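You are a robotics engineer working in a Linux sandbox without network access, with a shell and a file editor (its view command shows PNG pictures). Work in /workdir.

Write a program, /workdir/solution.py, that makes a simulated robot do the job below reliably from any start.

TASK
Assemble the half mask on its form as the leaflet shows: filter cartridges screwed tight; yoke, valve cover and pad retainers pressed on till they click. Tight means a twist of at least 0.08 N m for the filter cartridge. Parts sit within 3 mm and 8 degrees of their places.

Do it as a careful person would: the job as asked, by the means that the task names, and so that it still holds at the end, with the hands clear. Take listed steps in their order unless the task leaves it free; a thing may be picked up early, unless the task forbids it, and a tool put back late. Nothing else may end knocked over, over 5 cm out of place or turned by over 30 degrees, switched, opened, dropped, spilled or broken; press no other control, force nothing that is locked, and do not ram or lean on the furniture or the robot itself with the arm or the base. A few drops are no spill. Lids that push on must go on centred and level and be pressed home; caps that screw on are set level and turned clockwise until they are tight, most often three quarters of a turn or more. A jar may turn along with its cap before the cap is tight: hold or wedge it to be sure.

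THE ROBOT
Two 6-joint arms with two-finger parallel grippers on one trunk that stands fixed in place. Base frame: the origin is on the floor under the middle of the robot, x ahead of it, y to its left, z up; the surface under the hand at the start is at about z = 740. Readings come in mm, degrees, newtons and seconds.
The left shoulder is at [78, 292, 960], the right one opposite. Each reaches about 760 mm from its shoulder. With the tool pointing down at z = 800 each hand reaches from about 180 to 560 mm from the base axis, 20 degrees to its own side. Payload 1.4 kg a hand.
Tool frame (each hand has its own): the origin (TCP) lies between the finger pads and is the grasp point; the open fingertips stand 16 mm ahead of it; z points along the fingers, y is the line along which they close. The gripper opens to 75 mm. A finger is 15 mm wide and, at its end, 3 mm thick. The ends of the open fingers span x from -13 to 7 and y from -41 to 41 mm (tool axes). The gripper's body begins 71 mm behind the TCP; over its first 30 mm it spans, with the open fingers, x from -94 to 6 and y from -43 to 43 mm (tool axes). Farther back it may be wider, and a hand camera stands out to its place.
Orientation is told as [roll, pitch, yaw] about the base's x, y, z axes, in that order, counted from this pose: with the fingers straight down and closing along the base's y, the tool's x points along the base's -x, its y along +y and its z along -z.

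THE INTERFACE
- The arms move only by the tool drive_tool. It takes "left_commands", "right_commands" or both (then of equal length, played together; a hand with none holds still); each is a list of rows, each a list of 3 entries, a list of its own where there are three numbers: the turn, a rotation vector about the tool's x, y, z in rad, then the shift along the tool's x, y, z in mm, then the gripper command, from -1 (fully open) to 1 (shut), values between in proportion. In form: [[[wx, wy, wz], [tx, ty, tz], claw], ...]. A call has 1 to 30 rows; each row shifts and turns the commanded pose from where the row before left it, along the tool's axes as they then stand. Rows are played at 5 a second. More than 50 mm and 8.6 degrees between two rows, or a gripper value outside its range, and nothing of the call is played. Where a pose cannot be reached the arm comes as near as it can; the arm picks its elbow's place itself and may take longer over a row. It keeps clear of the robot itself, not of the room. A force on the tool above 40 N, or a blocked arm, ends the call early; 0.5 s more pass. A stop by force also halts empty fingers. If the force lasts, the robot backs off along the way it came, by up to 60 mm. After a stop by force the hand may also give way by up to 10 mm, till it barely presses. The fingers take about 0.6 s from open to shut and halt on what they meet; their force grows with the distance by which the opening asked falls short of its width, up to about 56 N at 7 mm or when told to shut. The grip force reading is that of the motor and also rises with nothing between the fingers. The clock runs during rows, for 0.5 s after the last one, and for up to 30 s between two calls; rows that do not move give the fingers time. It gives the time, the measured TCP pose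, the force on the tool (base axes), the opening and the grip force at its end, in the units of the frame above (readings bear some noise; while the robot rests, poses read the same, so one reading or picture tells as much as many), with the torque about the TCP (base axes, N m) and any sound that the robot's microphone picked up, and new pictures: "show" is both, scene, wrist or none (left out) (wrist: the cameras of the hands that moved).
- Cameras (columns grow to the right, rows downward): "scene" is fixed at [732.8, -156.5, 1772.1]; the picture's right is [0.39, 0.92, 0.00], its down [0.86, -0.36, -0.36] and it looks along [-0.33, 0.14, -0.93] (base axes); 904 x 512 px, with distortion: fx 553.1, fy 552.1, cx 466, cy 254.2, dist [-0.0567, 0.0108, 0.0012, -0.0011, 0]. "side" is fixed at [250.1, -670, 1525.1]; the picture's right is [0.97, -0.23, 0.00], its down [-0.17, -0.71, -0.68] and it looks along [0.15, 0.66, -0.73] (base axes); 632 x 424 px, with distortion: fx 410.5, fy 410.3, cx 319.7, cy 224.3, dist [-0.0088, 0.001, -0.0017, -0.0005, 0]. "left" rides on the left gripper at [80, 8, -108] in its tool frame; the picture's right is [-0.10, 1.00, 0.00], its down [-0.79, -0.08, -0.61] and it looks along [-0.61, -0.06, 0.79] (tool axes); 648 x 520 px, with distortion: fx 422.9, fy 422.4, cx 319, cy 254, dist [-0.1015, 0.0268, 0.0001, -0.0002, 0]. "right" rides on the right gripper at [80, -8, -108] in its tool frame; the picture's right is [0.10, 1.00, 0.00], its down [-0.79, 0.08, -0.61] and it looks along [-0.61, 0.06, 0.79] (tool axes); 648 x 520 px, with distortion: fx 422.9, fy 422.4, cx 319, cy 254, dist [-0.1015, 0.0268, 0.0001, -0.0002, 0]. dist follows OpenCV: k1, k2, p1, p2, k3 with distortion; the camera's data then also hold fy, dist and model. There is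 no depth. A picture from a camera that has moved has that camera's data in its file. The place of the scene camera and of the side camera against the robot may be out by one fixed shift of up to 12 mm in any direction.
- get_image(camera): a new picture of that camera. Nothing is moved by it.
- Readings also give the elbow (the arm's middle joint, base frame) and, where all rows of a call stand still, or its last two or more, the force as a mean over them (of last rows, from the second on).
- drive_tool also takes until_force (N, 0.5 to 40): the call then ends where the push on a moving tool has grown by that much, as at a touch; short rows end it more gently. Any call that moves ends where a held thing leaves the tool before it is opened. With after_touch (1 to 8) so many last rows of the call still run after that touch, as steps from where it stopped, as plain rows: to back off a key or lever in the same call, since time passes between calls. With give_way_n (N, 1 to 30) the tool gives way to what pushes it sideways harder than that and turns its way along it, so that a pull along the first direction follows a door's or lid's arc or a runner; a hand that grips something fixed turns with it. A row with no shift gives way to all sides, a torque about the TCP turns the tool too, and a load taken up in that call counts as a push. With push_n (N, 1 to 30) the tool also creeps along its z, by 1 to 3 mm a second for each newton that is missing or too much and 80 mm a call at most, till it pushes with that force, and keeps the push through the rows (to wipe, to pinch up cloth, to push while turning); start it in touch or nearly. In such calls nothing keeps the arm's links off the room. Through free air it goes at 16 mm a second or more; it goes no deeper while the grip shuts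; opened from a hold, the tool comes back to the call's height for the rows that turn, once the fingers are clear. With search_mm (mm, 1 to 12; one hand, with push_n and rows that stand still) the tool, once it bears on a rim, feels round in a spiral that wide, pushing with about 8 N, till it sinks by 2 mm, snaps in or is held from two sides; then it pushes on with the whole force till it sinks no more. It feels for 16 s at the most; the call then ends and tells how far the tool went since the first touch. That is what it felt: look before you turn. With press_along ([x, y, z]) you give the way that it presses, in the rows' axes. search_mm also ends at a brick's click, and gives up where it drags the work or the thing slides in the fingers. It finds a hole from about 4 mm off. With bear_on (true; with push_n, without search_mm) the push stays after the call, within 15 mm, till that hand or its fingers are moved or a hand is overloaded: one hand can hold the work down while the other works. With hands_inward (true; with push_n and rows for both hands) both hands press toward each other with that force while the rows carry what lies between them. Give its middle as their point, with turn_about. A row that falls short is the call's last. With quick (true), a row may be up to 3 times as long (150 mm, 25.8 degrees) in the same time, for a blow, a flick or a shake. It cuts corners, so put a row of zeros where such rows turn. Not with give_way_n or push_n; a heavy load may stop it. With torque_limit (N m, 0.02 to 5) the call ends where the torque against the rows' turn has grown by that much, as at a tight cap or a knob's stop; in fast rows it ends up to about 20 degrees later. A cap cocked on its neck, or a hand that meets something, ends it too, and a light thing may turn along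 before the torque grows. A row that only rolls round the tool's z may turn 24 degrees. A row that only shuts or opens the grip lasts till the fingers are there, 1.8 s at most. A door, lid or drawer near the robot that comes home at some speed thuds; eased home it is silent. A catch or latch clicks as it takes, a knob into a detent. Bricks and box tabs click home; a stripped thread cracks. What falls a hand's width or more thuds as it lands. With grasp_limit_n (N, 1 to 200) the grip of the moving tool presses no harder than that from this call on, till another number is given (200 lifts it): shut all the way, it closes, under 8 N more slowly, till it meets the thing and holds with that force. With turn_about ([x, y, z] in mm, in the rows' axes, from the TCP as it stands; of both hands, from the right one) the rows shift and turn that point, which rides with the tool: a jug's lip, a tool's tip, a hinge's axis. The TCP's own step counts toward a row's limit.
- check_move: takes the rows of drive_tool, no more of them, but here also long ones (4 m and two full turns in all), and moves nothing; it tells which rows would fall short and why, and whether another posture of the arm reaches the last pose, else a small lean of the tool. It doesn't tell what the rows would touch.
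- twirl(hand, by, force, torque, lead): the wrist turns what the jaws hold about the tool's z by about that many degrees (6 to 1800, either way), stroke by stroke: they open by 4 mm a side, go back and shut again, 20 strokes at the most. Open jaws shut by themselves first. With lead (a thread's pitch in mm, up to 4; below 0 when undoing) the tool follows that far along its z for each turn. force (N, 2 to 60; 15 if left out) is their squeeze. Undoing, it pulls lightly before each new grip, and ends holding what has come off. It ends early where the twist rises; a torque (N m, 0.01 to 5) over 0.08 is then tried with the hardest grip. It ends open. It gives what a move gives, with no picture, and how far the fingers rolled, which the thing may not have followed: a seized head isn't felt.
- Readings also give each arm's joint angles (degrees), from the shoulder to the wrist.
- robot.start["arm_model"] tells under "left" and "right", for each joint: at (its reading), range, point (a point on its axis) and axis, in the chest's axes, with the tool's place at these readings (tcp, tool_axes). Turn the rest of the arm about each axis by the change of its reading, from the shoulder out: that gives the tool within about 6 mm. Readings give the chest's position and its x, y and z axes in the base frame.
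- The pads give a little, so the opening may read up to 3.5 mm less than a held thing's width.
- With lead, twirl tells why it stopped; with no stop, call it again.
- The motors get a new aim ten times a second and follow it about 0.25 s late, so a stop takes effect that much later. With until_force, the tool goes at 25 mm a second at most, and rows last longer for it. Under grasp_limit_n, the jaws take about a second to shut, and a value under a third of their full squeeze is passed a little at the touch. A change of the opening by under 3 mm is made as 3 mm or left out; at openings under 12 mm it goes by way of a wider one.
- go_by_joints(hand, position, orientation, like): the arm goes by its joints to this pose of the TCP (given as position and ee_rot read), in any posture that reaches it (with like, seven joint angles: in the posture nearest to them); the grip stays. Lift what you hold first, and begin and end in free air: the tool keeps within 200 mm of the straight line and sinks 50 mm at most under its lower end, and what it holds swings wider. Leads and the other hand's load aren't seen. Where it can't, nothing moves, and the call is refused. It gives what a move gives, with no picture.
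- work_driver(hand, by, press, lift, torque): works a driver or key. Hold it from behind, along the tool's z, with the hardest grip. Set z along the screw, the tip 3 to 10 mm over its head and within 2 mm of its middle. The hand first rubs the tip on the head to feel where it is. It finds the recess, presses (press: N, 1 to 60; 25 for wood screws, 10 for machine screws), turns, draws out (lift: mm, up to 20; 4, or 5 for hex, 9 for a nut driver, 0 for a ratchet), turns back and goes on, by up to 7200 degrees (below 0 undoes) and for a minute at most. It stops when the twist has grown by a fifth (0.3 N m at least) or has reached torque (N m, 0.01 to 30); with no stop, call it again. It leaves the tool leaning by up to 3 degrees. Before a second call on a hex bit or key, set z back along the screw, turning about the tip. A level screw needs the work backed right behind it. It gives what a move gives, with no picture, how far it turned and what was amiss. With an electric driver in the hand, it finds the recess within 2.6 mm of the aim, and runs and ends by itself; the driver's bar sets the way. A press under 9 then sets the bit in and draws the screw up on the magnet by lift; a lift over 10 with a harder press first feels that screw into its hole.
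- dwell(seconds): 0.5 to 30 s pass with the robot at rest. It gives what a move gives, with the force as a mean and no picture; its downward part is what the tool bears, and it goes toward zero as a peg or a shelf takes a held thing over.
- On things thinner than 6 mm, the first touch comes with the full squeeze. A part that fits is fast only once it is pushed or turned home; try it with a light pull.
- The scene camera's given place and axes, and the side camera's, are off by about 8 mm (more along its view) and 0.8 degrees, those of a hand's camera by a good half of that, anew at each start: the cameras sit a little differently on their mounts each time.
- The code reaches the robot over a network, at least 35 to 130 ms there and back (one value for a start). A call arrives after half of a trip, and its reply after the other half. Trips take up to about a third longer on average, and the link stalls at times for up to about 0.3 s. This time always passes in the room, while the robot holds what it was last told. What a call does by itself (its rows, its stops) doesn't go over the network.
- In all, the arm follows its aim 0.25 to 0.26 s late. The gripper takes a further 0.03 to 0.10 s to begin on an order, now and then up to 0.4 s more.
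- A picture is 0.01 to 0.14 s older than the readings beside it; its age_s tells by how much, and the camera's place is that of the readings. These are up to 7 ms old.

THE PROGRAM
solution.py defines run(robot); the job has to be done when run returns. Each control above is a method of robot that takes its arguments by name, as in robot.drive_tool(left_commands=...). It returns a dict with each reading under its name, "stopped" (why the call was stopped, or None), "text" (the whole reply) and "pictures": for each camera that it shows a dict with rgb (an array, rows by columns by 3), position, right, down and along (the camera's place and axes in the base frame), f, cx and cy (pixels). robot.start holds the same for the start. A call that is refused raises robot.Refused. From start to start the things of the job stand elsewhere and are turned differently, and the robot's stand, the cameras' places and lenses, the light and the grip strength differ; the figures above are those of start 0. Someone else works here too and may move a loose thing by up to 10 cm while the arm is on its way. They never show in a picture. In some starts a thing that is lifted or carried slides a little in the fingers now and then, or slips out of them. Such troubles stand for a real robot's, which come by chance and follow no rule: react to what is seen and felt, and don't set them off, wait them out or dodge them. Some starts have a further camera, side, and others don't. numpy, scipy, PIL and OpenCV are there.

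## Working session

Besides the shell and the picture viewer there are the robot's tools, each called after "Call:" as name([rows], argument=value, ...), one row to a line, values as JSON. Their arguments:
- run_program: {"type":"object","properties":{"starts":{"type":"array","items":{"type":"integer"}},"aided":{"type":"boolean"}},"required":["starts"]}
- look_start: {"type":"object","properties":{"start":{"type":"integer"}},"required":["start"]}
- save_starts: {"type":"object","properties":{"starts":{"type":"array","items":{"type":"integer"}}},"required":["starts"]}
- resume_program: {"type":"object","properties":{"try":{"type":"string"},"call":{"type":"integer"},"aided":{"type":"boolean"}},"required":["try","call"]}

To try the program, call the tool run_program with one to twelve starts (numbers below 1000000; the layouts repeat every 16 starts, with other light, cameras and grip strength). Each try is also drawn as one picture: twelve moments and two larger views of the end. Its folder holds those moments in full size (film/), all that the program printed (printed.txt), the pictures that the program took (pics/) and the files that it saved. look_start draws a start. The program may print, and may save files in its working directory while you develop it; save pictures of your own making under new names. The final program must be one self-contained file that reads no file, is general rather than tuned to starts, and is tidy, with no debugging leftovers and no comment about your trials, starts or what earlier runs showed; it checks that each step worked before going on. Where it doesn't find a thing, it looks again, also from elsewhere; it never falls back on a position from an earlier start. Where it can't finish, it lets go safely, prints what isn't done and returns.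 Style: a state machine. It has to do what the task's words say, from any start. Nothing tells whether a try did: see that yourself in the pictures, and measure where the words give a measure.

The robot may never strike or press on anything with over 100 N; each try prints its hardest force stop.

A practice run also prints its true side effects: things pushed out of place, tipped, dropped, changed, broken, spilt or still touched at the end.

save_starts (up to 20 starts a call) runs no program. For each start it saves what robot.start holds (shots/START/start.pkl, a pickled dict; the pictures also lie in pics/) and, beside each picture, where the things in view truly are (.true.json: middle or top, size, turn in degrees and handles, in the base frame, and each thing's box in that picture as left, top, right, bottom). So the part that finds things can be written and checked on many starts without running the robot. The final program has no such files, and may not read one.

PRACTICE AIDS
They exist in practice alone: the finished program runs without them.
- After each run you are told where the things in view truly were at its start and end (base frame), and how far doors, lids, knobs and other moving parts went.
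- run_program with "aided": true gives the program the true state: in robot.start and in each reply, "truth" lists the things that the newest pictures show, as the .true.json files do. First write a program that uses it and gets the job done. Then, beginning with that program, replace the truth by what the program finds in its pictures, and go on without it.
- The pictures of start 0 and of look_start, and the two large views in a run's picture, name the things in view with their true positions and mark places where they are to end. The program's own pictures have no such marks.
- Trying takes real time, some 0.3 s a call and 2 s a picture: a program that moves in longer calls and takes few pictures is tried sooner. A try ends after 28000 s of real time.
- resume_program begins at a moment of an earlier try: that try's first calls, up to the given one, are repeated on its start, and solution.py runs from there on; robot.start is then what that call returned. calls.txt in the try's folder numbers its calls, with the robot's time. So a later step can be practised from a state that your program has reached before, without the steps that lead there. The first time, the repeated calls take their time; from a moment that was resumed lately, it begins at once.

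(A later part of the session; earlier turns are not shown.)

```bash
cd /workdir/dev; cat src/s65_search.py src/s80_plan.py dbg.py cfg.py build.sh off.py vv.py tr.py
```

```text
# ---------------------------------------------------------------- finding things by their colours

# Lack of green, warmth and brightness (logarithms, against the table beside it): means, then spreads.
PAINTS = {
    "table": ((0, 0, -0.1), (0.04, 0.12, 0.45)),
    "white": ((0.095, 0.025, 0.38), (0.045, 0.07, 0.2)),
    "paper": ((0.095, 0.02, 0.15), (0.045, 0.08, 0.45)),
    "pale": ((0.085, 0.035, 0.13), (0.045, 0.07, 0.25)),
    "grey": ((0.115, -0.015, -0.08), (0.045, 0.06, 0.25)),
    "slate": ((0.11, -0.01, -0.55), (0.05, 0.07, 0.28)),
    "black": ((0.1, 0, -1.05), (0.06, 0.08, 0.42)),
    "yellow": ((-0.35, 0.6, -0.27), (0.17, 0.24, 0.4)),
    "orange": ((0.04, 0.62, -0.4), (0.13, 0.24, 0.4)),
    "blue": ((0.11, -0.27, -0.52), (0.07, 0.16, 0.35)),
    "wood": ((0.04, 0.36, -0.05), (0.08, 0.13, 0.35)),
}


def circle(radius, z, count=16, at=(0, 0)):
    angle = np.arange(count) * 2 * np.pi / count
    return np.c_[at[0] + radius * np.cos(angle), at[1] + radius * np.sin(angle), np.full(count, z)]


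def frame(length, width, z):
    corners = np.array([(length, width, z), (-length, width, z), (-length, -width, z), (length, -width, z)], float)
    return np.vstack([np.linspace(a, b, 7, endpoint=False) for a, b in zip(corners, np.roll(corners, -1, 0))])


def strips(rises, offsets):
    return np.array([UPSLOPE * max(s, 0) + X * min(s, 0) + Y * y for s in rises for y in offsets])


def oval(length, width, z):
    return np.c_[egg(length, width)[::4], np.full(24, z)]


# For each kind: patches of points with their paint. The first marks its middle, the last lies round it.
PATCHES = {
    FORM: [("wood", np.vstack([circle(20, 40), oval(52, 42, 20)])), ("slate", np.vstack([frame(88, 78, 10), oval(78, 68, 10)])),
           ("table", frame(104, 94, 0))],
    LEAFLET: [("paper", strips((8, 30, 60, 90), np.linspace(-200, 200, 9))),
              ("table", np.vstack([strips((-8, -20, -32), np.linspace(-200, 200, 7)), strips((0, 12), (-245, -222, 222, 245))]))],
    FACEPIECE: [("grey", np.vstack([circle(8, 55), oval(30, 24, 54), oval(52, 44, 47)])),
                ("slate", np.vstack([circle(5.5, 63, 8, at) for at in PORTS.values()])), ("table", oval(76, 66, 0))],
    YOKE: [("black", np.linspace((-44, 0, 9), (44, 0, 9), 16)), ("table", frame(54, 16, 3))],
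    OUTLET: [("orange", np.vstack([circle(2, 6, 4), circle(6, 2, 8)])), ("table", circle(17, 0))],
    INLET: [("yellow", np.vstack([circle(2, 6, 4), circle(6, 2, 8)])), ("table", circle(17, 0))],
    COVER: [("black", np.vstack([circle(6, 24, 6), circle(15, 22)])), ("table", circle(26, 0))],
    CARTRIDGE: [("slate", np.vstack([circle(6, 32, 6), circle(15, 32)])), ("pale", circle(25.5, 33)), ("table", circle(36, 12))],
    PAD: [("white", np.vstack([circle(7, 10, 6), circle(18, 10)])), ("table", circle(29, 0))],
    RETAINER: [("blue", np.vstack([circle(8, 13, 8), circle(25, 12)])), ("table", circle(37, 0))],
}


class Survey:
    """A picture of the table, with its colours told against the table's own."""

    STEP = 3.0
    GRID = np.stack(np.meshgrid(np.arange(180, 880, STEP), np.arange(-760, 660, STEP), indexing="ij"), -1)

    def __init__(self, picture, table):
        self.picture, self.table, self.back = picture, table, inv(picture.pose)
        red, green, blue = np.moveaxis(np.log(picture.rgb + 4), -1, 0)
        tone = np.dstack([(red + blue) / 2 - green, (red - blue) / 2, (red + green + blue) / 3])
        samples, shown = self.level(tone, 0)
        samples = samples[shown]
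        usual = np.percentile(samples, (30, 50, 50), 0).diagonal() if len(samples) else np.zeros(3)
        for width in (0.05, 0.03, 0.02):
            weights = np.exp(-0.5 * (((samples - usual) / (width, 2 * width, 20 * width)) ** 2).sum(-1))
            usual = (weights @ samples + usual) / (weights.sum() + 1)
        size, local = int(55 * picture.focal[0] / (picture.pose[2, 3] - table)), usual
        for width in (0.035, 0.025):
            bare = np.exp(-0.5 * (((tone - local) / (width, 2 * width, 16 * width)) ** 2).sum(-1)) * (picture.blocked == 0)
            sums = cv2.blur(cv2.blur(np.dstack([bare[..., None] * tone, bare]), (2 * size + 1,) * 2), (size + 1,) * 2)
            local = (sums[..., :3] + 0.02 * usual) / (sums[..., 3:] + 0.02)
        self.paints = {name: np.exp(-0.5 * (((tone - local - mean) / width) ** 2).sum(-1)).astype(np.float32)
                       for name, (mean, width) in PAINTS.items()}

    def level(self, image, height):
        """An image laid on the grid at a height over the table, and which of its cells show."""
        seen = apply(self.back, np.dstack([self.GRID, np.full(self.GRID.shape[:2], self.table + height)]))
        return self.picture.sample(self.picture.project(seen), image), self.picture.shows(seen)

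    def seeds(self, kind):
        """Places where there is a patch of a kind's main paint, of about its size."""
        paint, points = PATCHES[kind][0]
        image, shown = self.level(self.paints[paint], points[:, 2].mean())
        size = np.sqrt(points[:, :2].var(0).prod() ** 0.5 + 30) / self.STEP
        inner, outer = (cv2.GaussianBlur(image * shown, (0, 0), k * size) for k in (1, 2.2))
        response = inner - outer
        peaks = (response == ndimage.maximum_filter(response, 7)) & (response > 0.04)
        return self.GRID[peaks][np.argsort(-response[peaks])[:10]]

    def scores(self, kind, places, yaw):
        """How well a kind, turned by a yaw, matches at each of the places: from 0 to 1."""
        R, patches, score = rot(Z * yaw * DEG), PATCHES[kind], 1.0
        for paint, points in patches:
            if paint == "table":
                points = points[~kind.shape.hides(points + (0, 0, 0.5), (self.picture.pose[:3, 3] - places.mean(0)) @ R)]
            seen = apply(self.back, places[:, None] + points @ R.T)
            shown, pixels = self.picture.shows(seen), self.picture.project(seen)
            shares = shown / np.maximum(shown.sum(1, keepdims=True), 0.85 * len(points))
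            score = score * (self.picture.sample(pixels, self.paints[paint]) * shares).sum(1)
        spill = (self.picture.sample(pixels, self.paints[patches[0][0]]) * shares).sum(1)
        return score ** (2 / len(patches)) * (1 - spill) ** 3

    def match(self, kind, at):
        """The best score of a kind near a place, and its pose. The leaflet faces the robot."""
        grid = np.stack(np.meshgrid(*[np.linspace(-1, 1, 7)] * 2), -1).reshape(-1, 2)
        reach, yaws = (170, np.arange(-24, 25, 12)) if kind is LEAFLET else (0.25 * kind.radius + 3, np.arange(0, max(kind.period, 1), 12))
        for narrowing in (1, 3, 9):
            places = np.c_[at + grid * reach / narrowing, np.full(len(grid), self.table)]
            scores = np.array([self.scores(kind, places, yaw) for yaw in yaws])
            turn, place = np.unravel_index(scores.argmax(), scores.shape)
            at, yaw = places[place, :2], yaws[turn]
            yaws = yaw + np.unique(np.arange(-2, 3) * 4 / narrowing * bool(kind.period))
            if scores.max() < 0.05:
                break
        return scores.max(), upright((*at, self.table), yaw)

    def find(self, kinds):
        matches = [Sighting(*self.match(kind, at), kind, self.picture) for kind in kinds for at in self.seeds(kind)]
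        return [sighting for sighting in matches if sighting.score > 0.2]

    def clutter(self, things):
        """Lumps for whatever else lies on the table near these things."""
        bare, shown = self.level(self.paints["table"], 0)
        taken = cv2.blur(((bare < 0.05) & shown).astype(np.float32), (5, 5))[::5, ::5] > 0.6
        cells = self.GRID[::5, ::5][taken]
        points = np.c_[cells, np.full(len(cells), -1e3), np.zeros(len(cells))]
        gaps = [(clearances(points, t.kind.lumps_at(t.place)), 15 + 0.7 * t.kind.height) for t in things]
        keep = np.all([gap > own for gap, own in gaps], 0) & np.any([gap < 170 for gap, _ in gaps], 0)
        return [(x, y, 0, 0, 0, 12, self.table + 28) for x, y in cells[keep]]


Sighting = collections.namedtuple("Sighting", "score place kind picture")


def covers(kind, T, point):
    """Whether a point lies well within the footprint of a thing at T."""
    return clearances(np.array([(*point[:2], -1e3, 0)]), kind.lumps_at(T))[0] < 10 - 0.1 * kind.radius


def distinct(sightings):
    """The sightings that no surer one contradicts, the surest first."""
    kept = []
    for new in sorted(sightings, key=lambda sighting: -sighting.score):
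        if not any(covers(a.kind, a.place, b.place[:3, 3]) for old in kept for a, b in ((old, new), (new, old))):
            kept.append(new)
    return kept


# ---------------------------------------------------------------- choosing grips and ways

class Seat:
    """Where a part belongs, in the frame of the thing that takes it (mm).

    `mouth` and `rest` are heights over the seat: where the two first meet, and where the part lies before it is made fast.
    A press-on part is pushed with the fingertips `span` apart."""

    def __init__(self, kind, base, at, mouth, rest=0.0, yaw=0.0, within=0.7, span=None, screwed=False, leans=(0,)):
        self.kind, self.base, self.local, self.mouth, self.rest = kind, base, upright(at, yaw), mouth, rest
        self.within, self.span, self.screwed, self.leans = within, span, screwed, leans
        self.part, self.done, self.troubles = None, False, 0

    @property
    def place(self):
        return self.base.part.place @ self.local


Carry = collections.namedtuple("Carry", "score arm grip spot", defaults=(-99.0, None, 0, None))


def opening(width):
    return min(75.0, width + 23)


def grip_comforts(bench, arm, thing, place, without=(), leans=(0,)):
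    """The comfort of each of a thing's grips with it at `place`, or rolled about its own x by one of the `leans`."""
    kind, scores = thing.kind, np.full(len(thing.kind.grips), -99.0)
    for width, lean in itertools.product(np.unique(kind.widths), leans):
        some = kind.widths == width
        poses = place @ pose(turn=rot(X * lean * DEG)) @ kind.grips[some]
        scores[some] = np.maximum(scores[some], bench.comfort(arm, poses, opening(width), [thing, *without]) - 0.4 * abs(lean))
    return scores


def arrivals(kind, comforts):
    """For each grip, the best comfort at a goal over the turns that make no difference to the part; `comforts` is given the turn."""
    if kind.period:
        return np.max([comforts(upright((0, 0, 0), turn)) for turn in np.arange(0, 360, kind.period)], 0)
    return np.tile(comforts(np.eye(4)).reshape(len(Kind.AROUND), -1).max(0), len(Kind.AROUND))


def best_carry(kind, takes, gives, steepness):
    """The best arm and grip from each arm's comforts at both ends; tilts over 30 degrees cost by `steepness`."""
    best = Carry()
    for arm in takes:
        take, give = takes[arm], gives[arm]
        score = np.minimum(take, give) + 0.25 * (take + give) - kind.costs - 0.12 * np.abs(kind.tilts - 12) - steepness * np.maximum(kind.tilts - 30, 0) ** 2
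        score[np.minimum(take, give) < 0] = -99
        best = max(best, Carry(score.max(), arm, score.argmax()), key=lambda carry: carry.score)
    return best


def free_spots(bench, thing, near):
    """Places on the bare table with room for a thing, the handiest first."""
    x, y = np.mgrid[280:481:25, -330:331:30].reshape(2, -1)
    gaps = clearances(np.c_[x, y, np.full(len(x), -1e3), np.full(len(x), thing.kind.radius)], bench.lumps([thing]))
    handy = np.minimum(gaps, 55) - 0.12 * np.abs(x - 380) - 0.08 * np.hypot(x - near[0], y - near[1]) - 0.1 * np.maximum(np.abs(y) - 120, 0)
    spots = []
    for k in np.argsort(-handy):
        if gaps[k] > 14 and all(np.hypot(x[k] - a, y[k] - b) > 70 for a, b, _ in spots):
            spots.append((x[k], y[k], bench.room.table))
    return spots


def plan_carry(bench, thing, seat):
    """The carry that brings a thing to its seat, or else to a spot on the table from which it will go there well."""
    kind, arms = thing.kind, bench.arms.values()
    takes = {arm: grip_comforts(bench, arm, thing, thing.place) for arm in arms}
    gives = {arm: arrivals(kind, lambda turn: grip_comforts(bench, arm, thing, seat.place @ turn, [seat.base.part], seat.leans)) for arm in arms}
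    best, ideal = best_carry(kind, takes, gives, 0.04), best_carry(kind, gives, gives, 0.04).score
    if max(take.max() for take in takes.values()) < 0:
        return best
    for at, yaw in itertools.product(free_spots(bench, thing, seat.place[:2, 3])[:5], np.arange(0, max(kind.period, 1), 30)):
        if best.score > min(12, ideal - 9):
            break
        spot = upright(at, yaw_of(seat.place) + wrap(yaw * 7 % max(kind.period, 1)))
        there = {arm: grip_comforts(bench, arm, thing, spot) for arm in arms}
        onward = best_carry(kind, there, gives, 0.04)
        first = best_carry(kind, takes, {arm: arrivals(kind, lambda turn: there[arm] if np.allclose(turn, np.eye(4)) else
                                                       grip_comforts(bench, arm, thing, spot @ turn)) for arm in arms}, 0.0)
        score = min(first.score + 6, onward.score - 5)
        if score > best.score:
            best = first._replace(score=score, spot=spot)
    return best


def plan_stance(bench, arm, goal, without, leans=(0,), any_turn=False):
    """How the held part is best turned and rolled as it comes down on a goal, given how it lies in the hand; None if it cannot."""
    kind = arm.load.kind
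    turns = np.arange(0, 360, 5 if any_turn or not kind.period else kind.period)
    stances = np.array([upright((0, 0, 0), turn) @ pose(turn=rot(X * lean * DEG)) for lean in leans for turn in turns])
    scores = bench.comfort(arm, goal @ stances @ inv(arm.in_hand), arm.width + 10, without) - 0.4 * np.repeat(np.abs(leans), len(turns))
    return stances[scores.argmax()] if scores.max() > -20 else None


def plan_spot(bench, arm):
    """A spot on the table where the held part can be set down."""
    for at in free_spots(bench, arm.load, arm.tool[:2, 3]):
        if plan_stance(bench, arm, upright(at), [], any_turn=True) is not None:
            return upright(at)
    raise Trouble(f"there is no room for the {arm.load.kind.name}")


def plan_push(bench, point, span, without, facing=None):
    """The arm and the tool's axes for pushing down on a point, as upright as can be; if given, near the azimuth `facing`."""
    best = (-np.inf, None, None)
    for arm in bench.arms.values():
        bearing = bearing_of(point - waist(arm.hand))
        azimuths = bearing + np.arange(-40, 41, 5)
        for tilt in np.arange(4, 50, 2):
            poses = np.array([pose(point - R @ TIP, R) for R in (leaning(azimuth, tilt) for azimuth in azimuths)])
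            scores = np.minimum(bench.comfort(arm, poses, span, without, rise=20), 11) - 0.8 * tilt - 0.08 * np.abs(azimuths - bearing)
            if facing is not None:
                scores -= 0.6 * np.maximum(np.abs(wrap(azimuths - facing)) - 12, 0)
            best = max(best, (scores.max(), arm, poses[scores.argmax(), :3, :3]), key=lambda option: option[0])
    if best[0] < -90:
        raise Trouble("no hand can push there")
    return best[1:]


def plan_strokes(bench, thing):
    """The arm, the tilt and the arc of azimuths (first, last) over which a cartridge is turned at one grip."""
    azimuths, best = np.arange(-120, 120, 3.0), (0, None)
    for arm, tilt in itertools.product(bench.arms.values(), np.arange(10, 46, 5)):
        poses = np.array([pose(thing.place[:3, 3]) @ thing.kind.grip(0, 0, azimuth, tilt) for azimuth in azimuths])
        arcs, count = ndimage.label(bench.comfort(arm, poses, 68, [thing], rise=10) > 7)
        for arc in (azimuths[arcs == k + 1] for k in range(count)):
            half = min(np.ptp(arc), 96) / 2
            best = max(best, (2 * half - 0.6 * tilt, arm, tilt, arc.mean() + half, arc.mean() - half), key=lambda option: option[0])
    if best[1] is None:
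        raise Trouble("no hand can turn it")
    return best[1:]


# ---- debugging hooks (development only)
import pickle, time, io, traceback, os
np.set_printoptions(suppress=True, precision=2, linewidth=220)
DBG = dict(n=0, view=None, im=None, log=open('log.txt', 'w'), t0=time.time(), calls=0, t=0, truth=None, raw=None, step=0)
RESUME, STOP_AFTER = None, None
def log(*a):
    print(*a, file=DBG['log']); DBG['log'].flush()
def _flush():
    if DBG['im'] is not None: cv2.imwrite('v%03d.jpg' % (DBG['n'] - 1), DBG['im'][::-1, ::-1, ::-1], [1, 80])
    DBG['im'] = None
_view = Arm.view
def view_(self):
    _flush(); v = _view(self); raw = DBG['raw']
    if apart(self.read @ self.mount, v.pose)[0] > .4: log('    mount/creep', (v.pose - self.read @ self.mount)[:3, 3])
    v.n = DBG['n']; DBG['n'] += 1; DBG['view'] = v
    DBG['im'] = cv2.resize((255 * (v.rgb / 255).clip(0, 1) ** .7).astype(np.uint8), None, fx=2, fy=2, interpolation=cv2.INTER_CUBIC)
    data = dict(raw['pictures'][self.hand]); rgb = data.pop('rgb')
    pickle.dump(dict(data=data, call=DBG['calls'], eye=self.eye, mount=self.mount, width=self.width, hand=self.hand, truth=raw.get('truth'), in_hand=self.in_hand, load=self.load and self.load.kind.name, tool=self.seen_tool(), gripped=self.gripped, room=(self.room.state.copy(), self.room.cover.astype(np.float32)),
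                     things=[(t.kind.name, t.state) for t in DBG['job'].bench.things]), open('v%03d.pkl' % v.n, 'wb'))
    return v
Arm.view = view_
_fit = Fit.__init__
def fit_(self, picture, shape, *a, **k):
    _fit(self, picture, shape, *a, **k); DBG['fit'] = self
Fit.__init__ = fit_
def draw(f):
    if f.count and DBG['im'] is not None:
        for q, h in zip(f.outline.pixels, f.hits):
            cv2.circle(DBG['im'], tuple(np.rint((q * 2 + .5) * 4).astype(int)), 4, (0, 255, 0) if h > .5 else (255, 0, 0), -1, cv2.LINE_AA, 2)
def fs(r=None): f = r or DBG['fit']; draw(f); return 's %.2f n %d sur %.1f' % (f.score, f.count, getattr(f, 'surprise', 0))
_see = Bench.see
def see_(self, arm, view, thing, *a, **k):
    r = _see(self, arm, view, thing, *a, **k)
    log('    v%03d see' % view.n, thing.kind.name, 'OK' if r else 'FAIL', fs(), 'at', thing.place[:3, 3].round(1), '%.1f' % yaw_of(thing.place), 'drift', (arm.seen_tool()[:3, 3] - arm.tool[:3, 3]).round(1)); return r
Bench.see = see_
_sl = Bench.see_load
def sl_(self, arm, view, *a, **k):
    old = arm.in_hand.copy(); r = _sl(self, arm, view, *a, **k)
    log('    v%03d load' % view.n, arm.load.kind.name, 'OK' if r else 'FAIL', fs(r), 'moved', (arm.in_hand[:3, 3] - old[:3, 3]).round(1), (rotvec(arm.in_hand @ inv(old)) / DEG).round(1), 'w %.1f' % arm.width); return r
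Bench.see_load = sl_
_settle = Arm.settle
def settle_(self, T, point=TIP, *a, **k):
    n = self.settled; r = _settle(self, T, point, *a, **k); log('      settle', r, self.settled - n, (apply(self.seen_tool(), point) - apply(T, point)).round(1)); return r
Arm.settle = settle_
_work = Arm.work
def work_(self, steps, *a, **k):
    r = _work(self, steps, *a, **k); log('      work', len(steps), np.round(steps[-1][1], 1), 'F', self.reading('force'), 'T', self.reading('wrist_torque'), 'az %.0f' % yaw_of(self.tool @ pose(turn=DOWN)), r); return r
Arm.work = work_
_sight = Job.sight
def sight_(self):
    E = _sight(self); log('   sight', E[:3, 3], (rotvec(E) / DEG).round(1)); return E
Job.sight = sight_
_measure = Job.measure
def measure_(self, seat, *a):
    E = _measure(self, seat, *a); log('   measure', seat.kind.name, None if E is None else E[:3, 3]); return E
Job.measure = measure_
def short(T=None, near=None):
    T = T or DBG['truth'] or []
    return ' '.join('%s:%d,%d,%d/%d/%d' % (''.join(w[:3] for w in t['name'].split()), *t['centre'], t['yaw'], t['tilt']) for t in T if t['centre'][2] > 768 or t['tilt'] > 3)
class Counting:
    def __init__(self, robot): self.r = robot; self.start = robot.start; self.Refused = robot.Refused
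    def __getattr__(self, name):
        f = getattr(self.r, name)
        def g(**k):
            try: r = f(**k)
            except self.Refused as e: log('  REFUSED', name, e); raise
            DBG['calls'] += 1; DBG['raw'] = r; DBG['t'] = r.get('t', DBG['t'])
            if r.get('pictures'): DBG['truth'] = r.get('truth')
            if r.get('stopped'): log('  t=%.0f c%d STOPPED' % (DBG['t'], DBG['calls']), r['stopped'])
            extra = {k: v for k, v in r.items() if k not in ('pictures', 'text', 'truth', 't', 'stopped', 'stops so far', 'taken') and not k.startswith(('left_', 'right_', 'chest', 'left joints', 'right joints'))}
            if extra: log('  t=%.0f c%d reply' % (DBG['t'], DBG['calls']), extra)
            return r
        return g
def _ids(robot):
    ids = {'robot': robot}
    for n, v in globals().items():
        if isinstance(v, Kind) or isinstance(v, type) and n in ('Job', 'Bench', 'Arm', 'Map', 'Thing', 'Seat', 'Carry', 'State'): ids[n] = v
    ids.update({'State.' + s.name: s for s in State}); return ids
def save(job):
    names = {id(v): n for n, v in _ids(job.robot).items()}
    class P(pickle.Pickler):
        def persistent_id(self, o): return 'none' if isinstance(o, Shape) else names.get(id(o))
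    job.bench.arms['left'].readings.pop('pictures', None); job.bench.arms['left'].readings.pop('truth', None)
    P(open('state_%d.pkl' % DBG['calls'], 'wb')).dump((job, DBG['calls'], DBG['t']))
def restore(robot, path):
    ids = dict(_ids(robot), none=None)
    class U(pickle.Unpickler):
        def persistent_load(self, n): return ids[n]
    job, DBG['calls'], DBG['t'] = U(open(path, 'rb')).load()
    robot.start = dict(pickle.load(open('/workdir/shots/0/start.pkl', 'rb'))); fresh = Job(robot)
    for o, f in [(job, fresh), (job.bench, fresh.bench), *zip(job.seats, fresh.seats), *zip(job.bench.arms.values(), fresh.bench.arms.values()), *zip(job.bench.things, fresh.bench.things)]:
        for k, v in vars(f).items():
            if k not in vars(o) or isinstance(o, Seat) and k in ('local', 'mouth', 'rest', 'within', 'span', 'leans'): setattr(o, k, v)
    for a in job.bench.arms.values():
        if a.load: a.shapes = [a.load.kind.shape.squashed(a.in_hand[1, :3], share) for share in np.arange(1, 0.999 - a.load.kind.softness, -0.025)]
    return job
_print = print
def run(robot):
    global print
    def print(*a, **k):
        _print(*a, **k)
        if not k: log('!!', *a)
    robot = Counting(robot)
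    job = DBG['job'] = restore(robot, RESUME) if RESUME else Job(robot)
    while job.state is not State.END:
        save(job); seat = job.seat
        log('== c%d t%.0f wall %.0f cpu %.0f' % (DBG['calls'], DBG['t'], time.time() - DBG['t0'], time.process_time()), job.state.name, seat and seat.kind.name, job.arm and job.arm.hand, '|', short())
        state = job.state
        try: job.step()
        except Exception: log(traceback.format_exc()); _flush(); raise
        _flush()
        if state is State.CHOOSE and job.state is State.FETCH:
            c, k = job.carry, job.thing.kind; log('  plan', k.name, job.thing.place[:2, 3], '%.1f' % c.score, c.arm.hand, 'tilt', k.tilts[c.grip], 'w', k.widths[c.grip], 'spot', None if c.spot is None else c.spot[:2, 3])
        if state is State.SURVEY: log('  things', ' | '.join('%s %s %d,%d' % (t.kind.name[:6], t.state[:3], *t.place[:2, 3]) for t in job.bench.things), 'clutter', len(job.bench.clutter or []))
        if state is State.CALIBRATE: log('  offsets', job.bench.room.state[:19], [a.eye[:3, 3] for a in job.bench.arms.values()])
        if STOP_AFTER and STOP_AFTER(job): break
    log('== end c%d t%.0f wall %.0f' % (DBG['calls'], DBG['t'], time.time() - DBG['t0']), 'done', sum(s.done for s in job.seats), 'troubles', [s.troubles for s in job.seats])
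def run(robot):
    robot = Counting(robot); job = DBG['job'] = restore(robot, '/workdir/runs/041_start2/state_200.pkl')
    b, a, seat = job.bench, job.arm, job.seat
    stance = plan_stance(b, a, seat.place, [seat.base.part], seat.leans)
    at = lambda h, off=(0, 0): seat.place @ pose((*off, h)) @ stance @ inv(a.in_hand)
    b.approach(a, at(0), 30); job.sight()
    def cam():
        return Picture(robot.get_image(camera=a.hand)['pictures'][a.hand]).pose @ inv(a.mount)
    for k in range(8):
        a.jump(at(20)); a.jump(at(15)); r0 = a.read; c0 = cam(); a.call('dwell', seconds=.5); r1 = a.read; c1 = cam(); a.play([a.aim] * 3); r2 = a.read; c2 = cam()
        log('CREEP', *[(x - c1)[:3, 3].round(1) for x in (r0, c0, r1, r2, c2)])
    for off in ((1.2, 0), (0, 1.2), (-1.2, 0), (0, -1.2), (1, 1)):
        for _ in range(2): a.settle(at(15, off), a.in_hand[:3, 3], .6, 2); job.sight()
        a.move(at(6, off), speed=3, free=False); E = job.sight(); t0 = DBG['t']
        stop = a.play([a.aim] * 3, push_n=6, search_mm=3, press_along=(a.seen_tool()[:3, :3].T @ -Z).tolist())
        log('SEARCH', off, stop, DBG['t'] - t0, a.reading('force')); E = job.sight(); log(short())
        if 'snap' in a.heard: break
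        a.aim, a.aim_doubt = a.read, a.doubt(10, 2)
        a.jump(raised(a.seen_tool(), 6)); a.jump(raised(a.seen_tool(), 10)); job.sight()
    _flush()
#!/bin/bash
# usage: build.sh extra.py ...   (concatenates src + extras)
cd /workdir/dev; cat src/s*.py "$@" > ../solution.py; python -c "import ast;ast.parse(open('/workdir/solution.py').read())"
# offline replay of a saved view: from off import *; b,a,v = view('038_start1', 0)
import glob,pickle,json,sys,os,time,cv2,numpy as np
exec(''.join(open(f).read() for f in sorted(glob.glob('/workdir/dev/src/s*.py'))))
np.set_printoptions(suppress=True, precision=2, linewidth=220)
KINDS={k.name:k for k in list(globals().values()) if isinstance(k,Kind)}
class R:
    start=pickle.load(open('/workdir/shots/0/start.pkl','rb')); Refused=RuntimeError
def view(run,n):
    d=pickle.load(open('/workdir/runs/%s/v%03d.pkl'%(run,n),'rb'))
    f=[p for p in sorted(glob.glob('/workdir/runs/%s/pics/*.png'%run),key=lambda p:int(os.path.basename(p).split('_')[0])) if ('left' in p or 'right' in p) and '/000_' not in p][n]
    data=dict(d['data'],rgb=cv2.imread(f)[:,:,::-1]); job=Job(R); b=job.bench
    b.room.state,b.room.cover=d['room'][0].copy(),d['room'][1].astype(float)
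    for t,(_,st) in zip(b.things,d['things']): t.state=st
    a=b.arms[d['hand']]; a.eye=d['eye']; v=Picture(data); v.hand=d['hand']; read=v.pose@inv(d.get('mount',a.mount)); v.q=joints_for(v.hand,read); v.mask_hand(a.eye,d['width'])
    a.readings.update({v.hand+'_position':read[:3,3],v.hand+'_ee_rot':Rotation.from_matrix(read[:3,:3]@DOWN.T).as_euler('xyz',degrees=True),v.hand+'_grip_width':d['width']})
    a.drift=d['tool']@inv(a.tool); a.in_hand,a.gripped=d['in_hand'],d['gripped']
    if d['load']:
        a.load=b.all(KINDS[d['load']],'held')[0]; a.shapes=[a.load.kind.shape.squashed(a.in_hand[1,:3],s) for s in np.arange(1,.999-a.load.kind.softness,-.025)]
    v.truth=d['truth']; v.job=job
    return b,a,v
def show(v,fits,crop=None,z=2):
    im=cv2.resize((255*(v.rgb/255).clip(0,1)**.7).astype(np.uint8),None,fx=z,fy=z,interpolation=cv2.INTER_CUBIC)
    for f in fits:
        if f and f.count:
            for q,h in zip(f.outline.pixels,f.hits): cv2.circle(im,tuple(np.rint(((q+.5)*z-.5)*4).astype(int)),4,(0,255,0) if h>.5 else (255,0,0),-1,cv2.LINE_AA,2)
    im=im[::-1,::-1]
    return im if crop is None else im[crop[1]*z//2:crop[3]*z//2,crop[0]*z//2:crop[2]*z//2]
import sys,cv2,numpy as np,glob
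from mont import mont
# vv.py run n1 n2 ... [crop x0,y0,x1,y1] [cols]
run=glob.glob('/workdir/runs/%s*'%sys.argv[1])[0]; a=sys.argv[2:]; crop=None; cols=2; sc=None
for x in list(a):
    if ',' in x: crop=list(map(int,x.split(','))); a.remove(x)
    elif x.startswith('c'): cols=int(x[1:]); a.remove(x)
    elif x.startswith('s'): sc=float(x[1:]); a.remove(x)
ims=[cv2.imread(run+'/v%03d.jpg'%int(n))[:,:,::-1] for n in a]
if crop: ims=[i[crop[1]:crop[3],crop[0]:crop[2]] for i in ims]
cols=min(cols,len(ims))
mont(ims,cols,'/tmp/v.png',sc or min(1.0,1400/cols/ims[0].shape[1]),a)
import pickle,glob,sys
for f in sorted(glob.glob('/workdir/runs/%s*/v*.pkl'%sys.argv[1]))[int(sys.argv[2]) if len(sys.argv)>2 else 0:]:
    d=pickle.load(open(f,'rb')); c=[x for x in d['truth'] if 'face' in x['name']]
    if c: print(f[-7:-4],' | '.join('%s %s y%d t%d'%(x['name'].split()[0][:3],[int(v) for v in x['centre']],x['yaw'],x['tilt']) for x in d['truth'] if abs(x['centre'][1]-c[0]['centre'][1])<60 and x['centre'][2]>775 and x['name'][:5] not in('strap','valve','leafl')))
```

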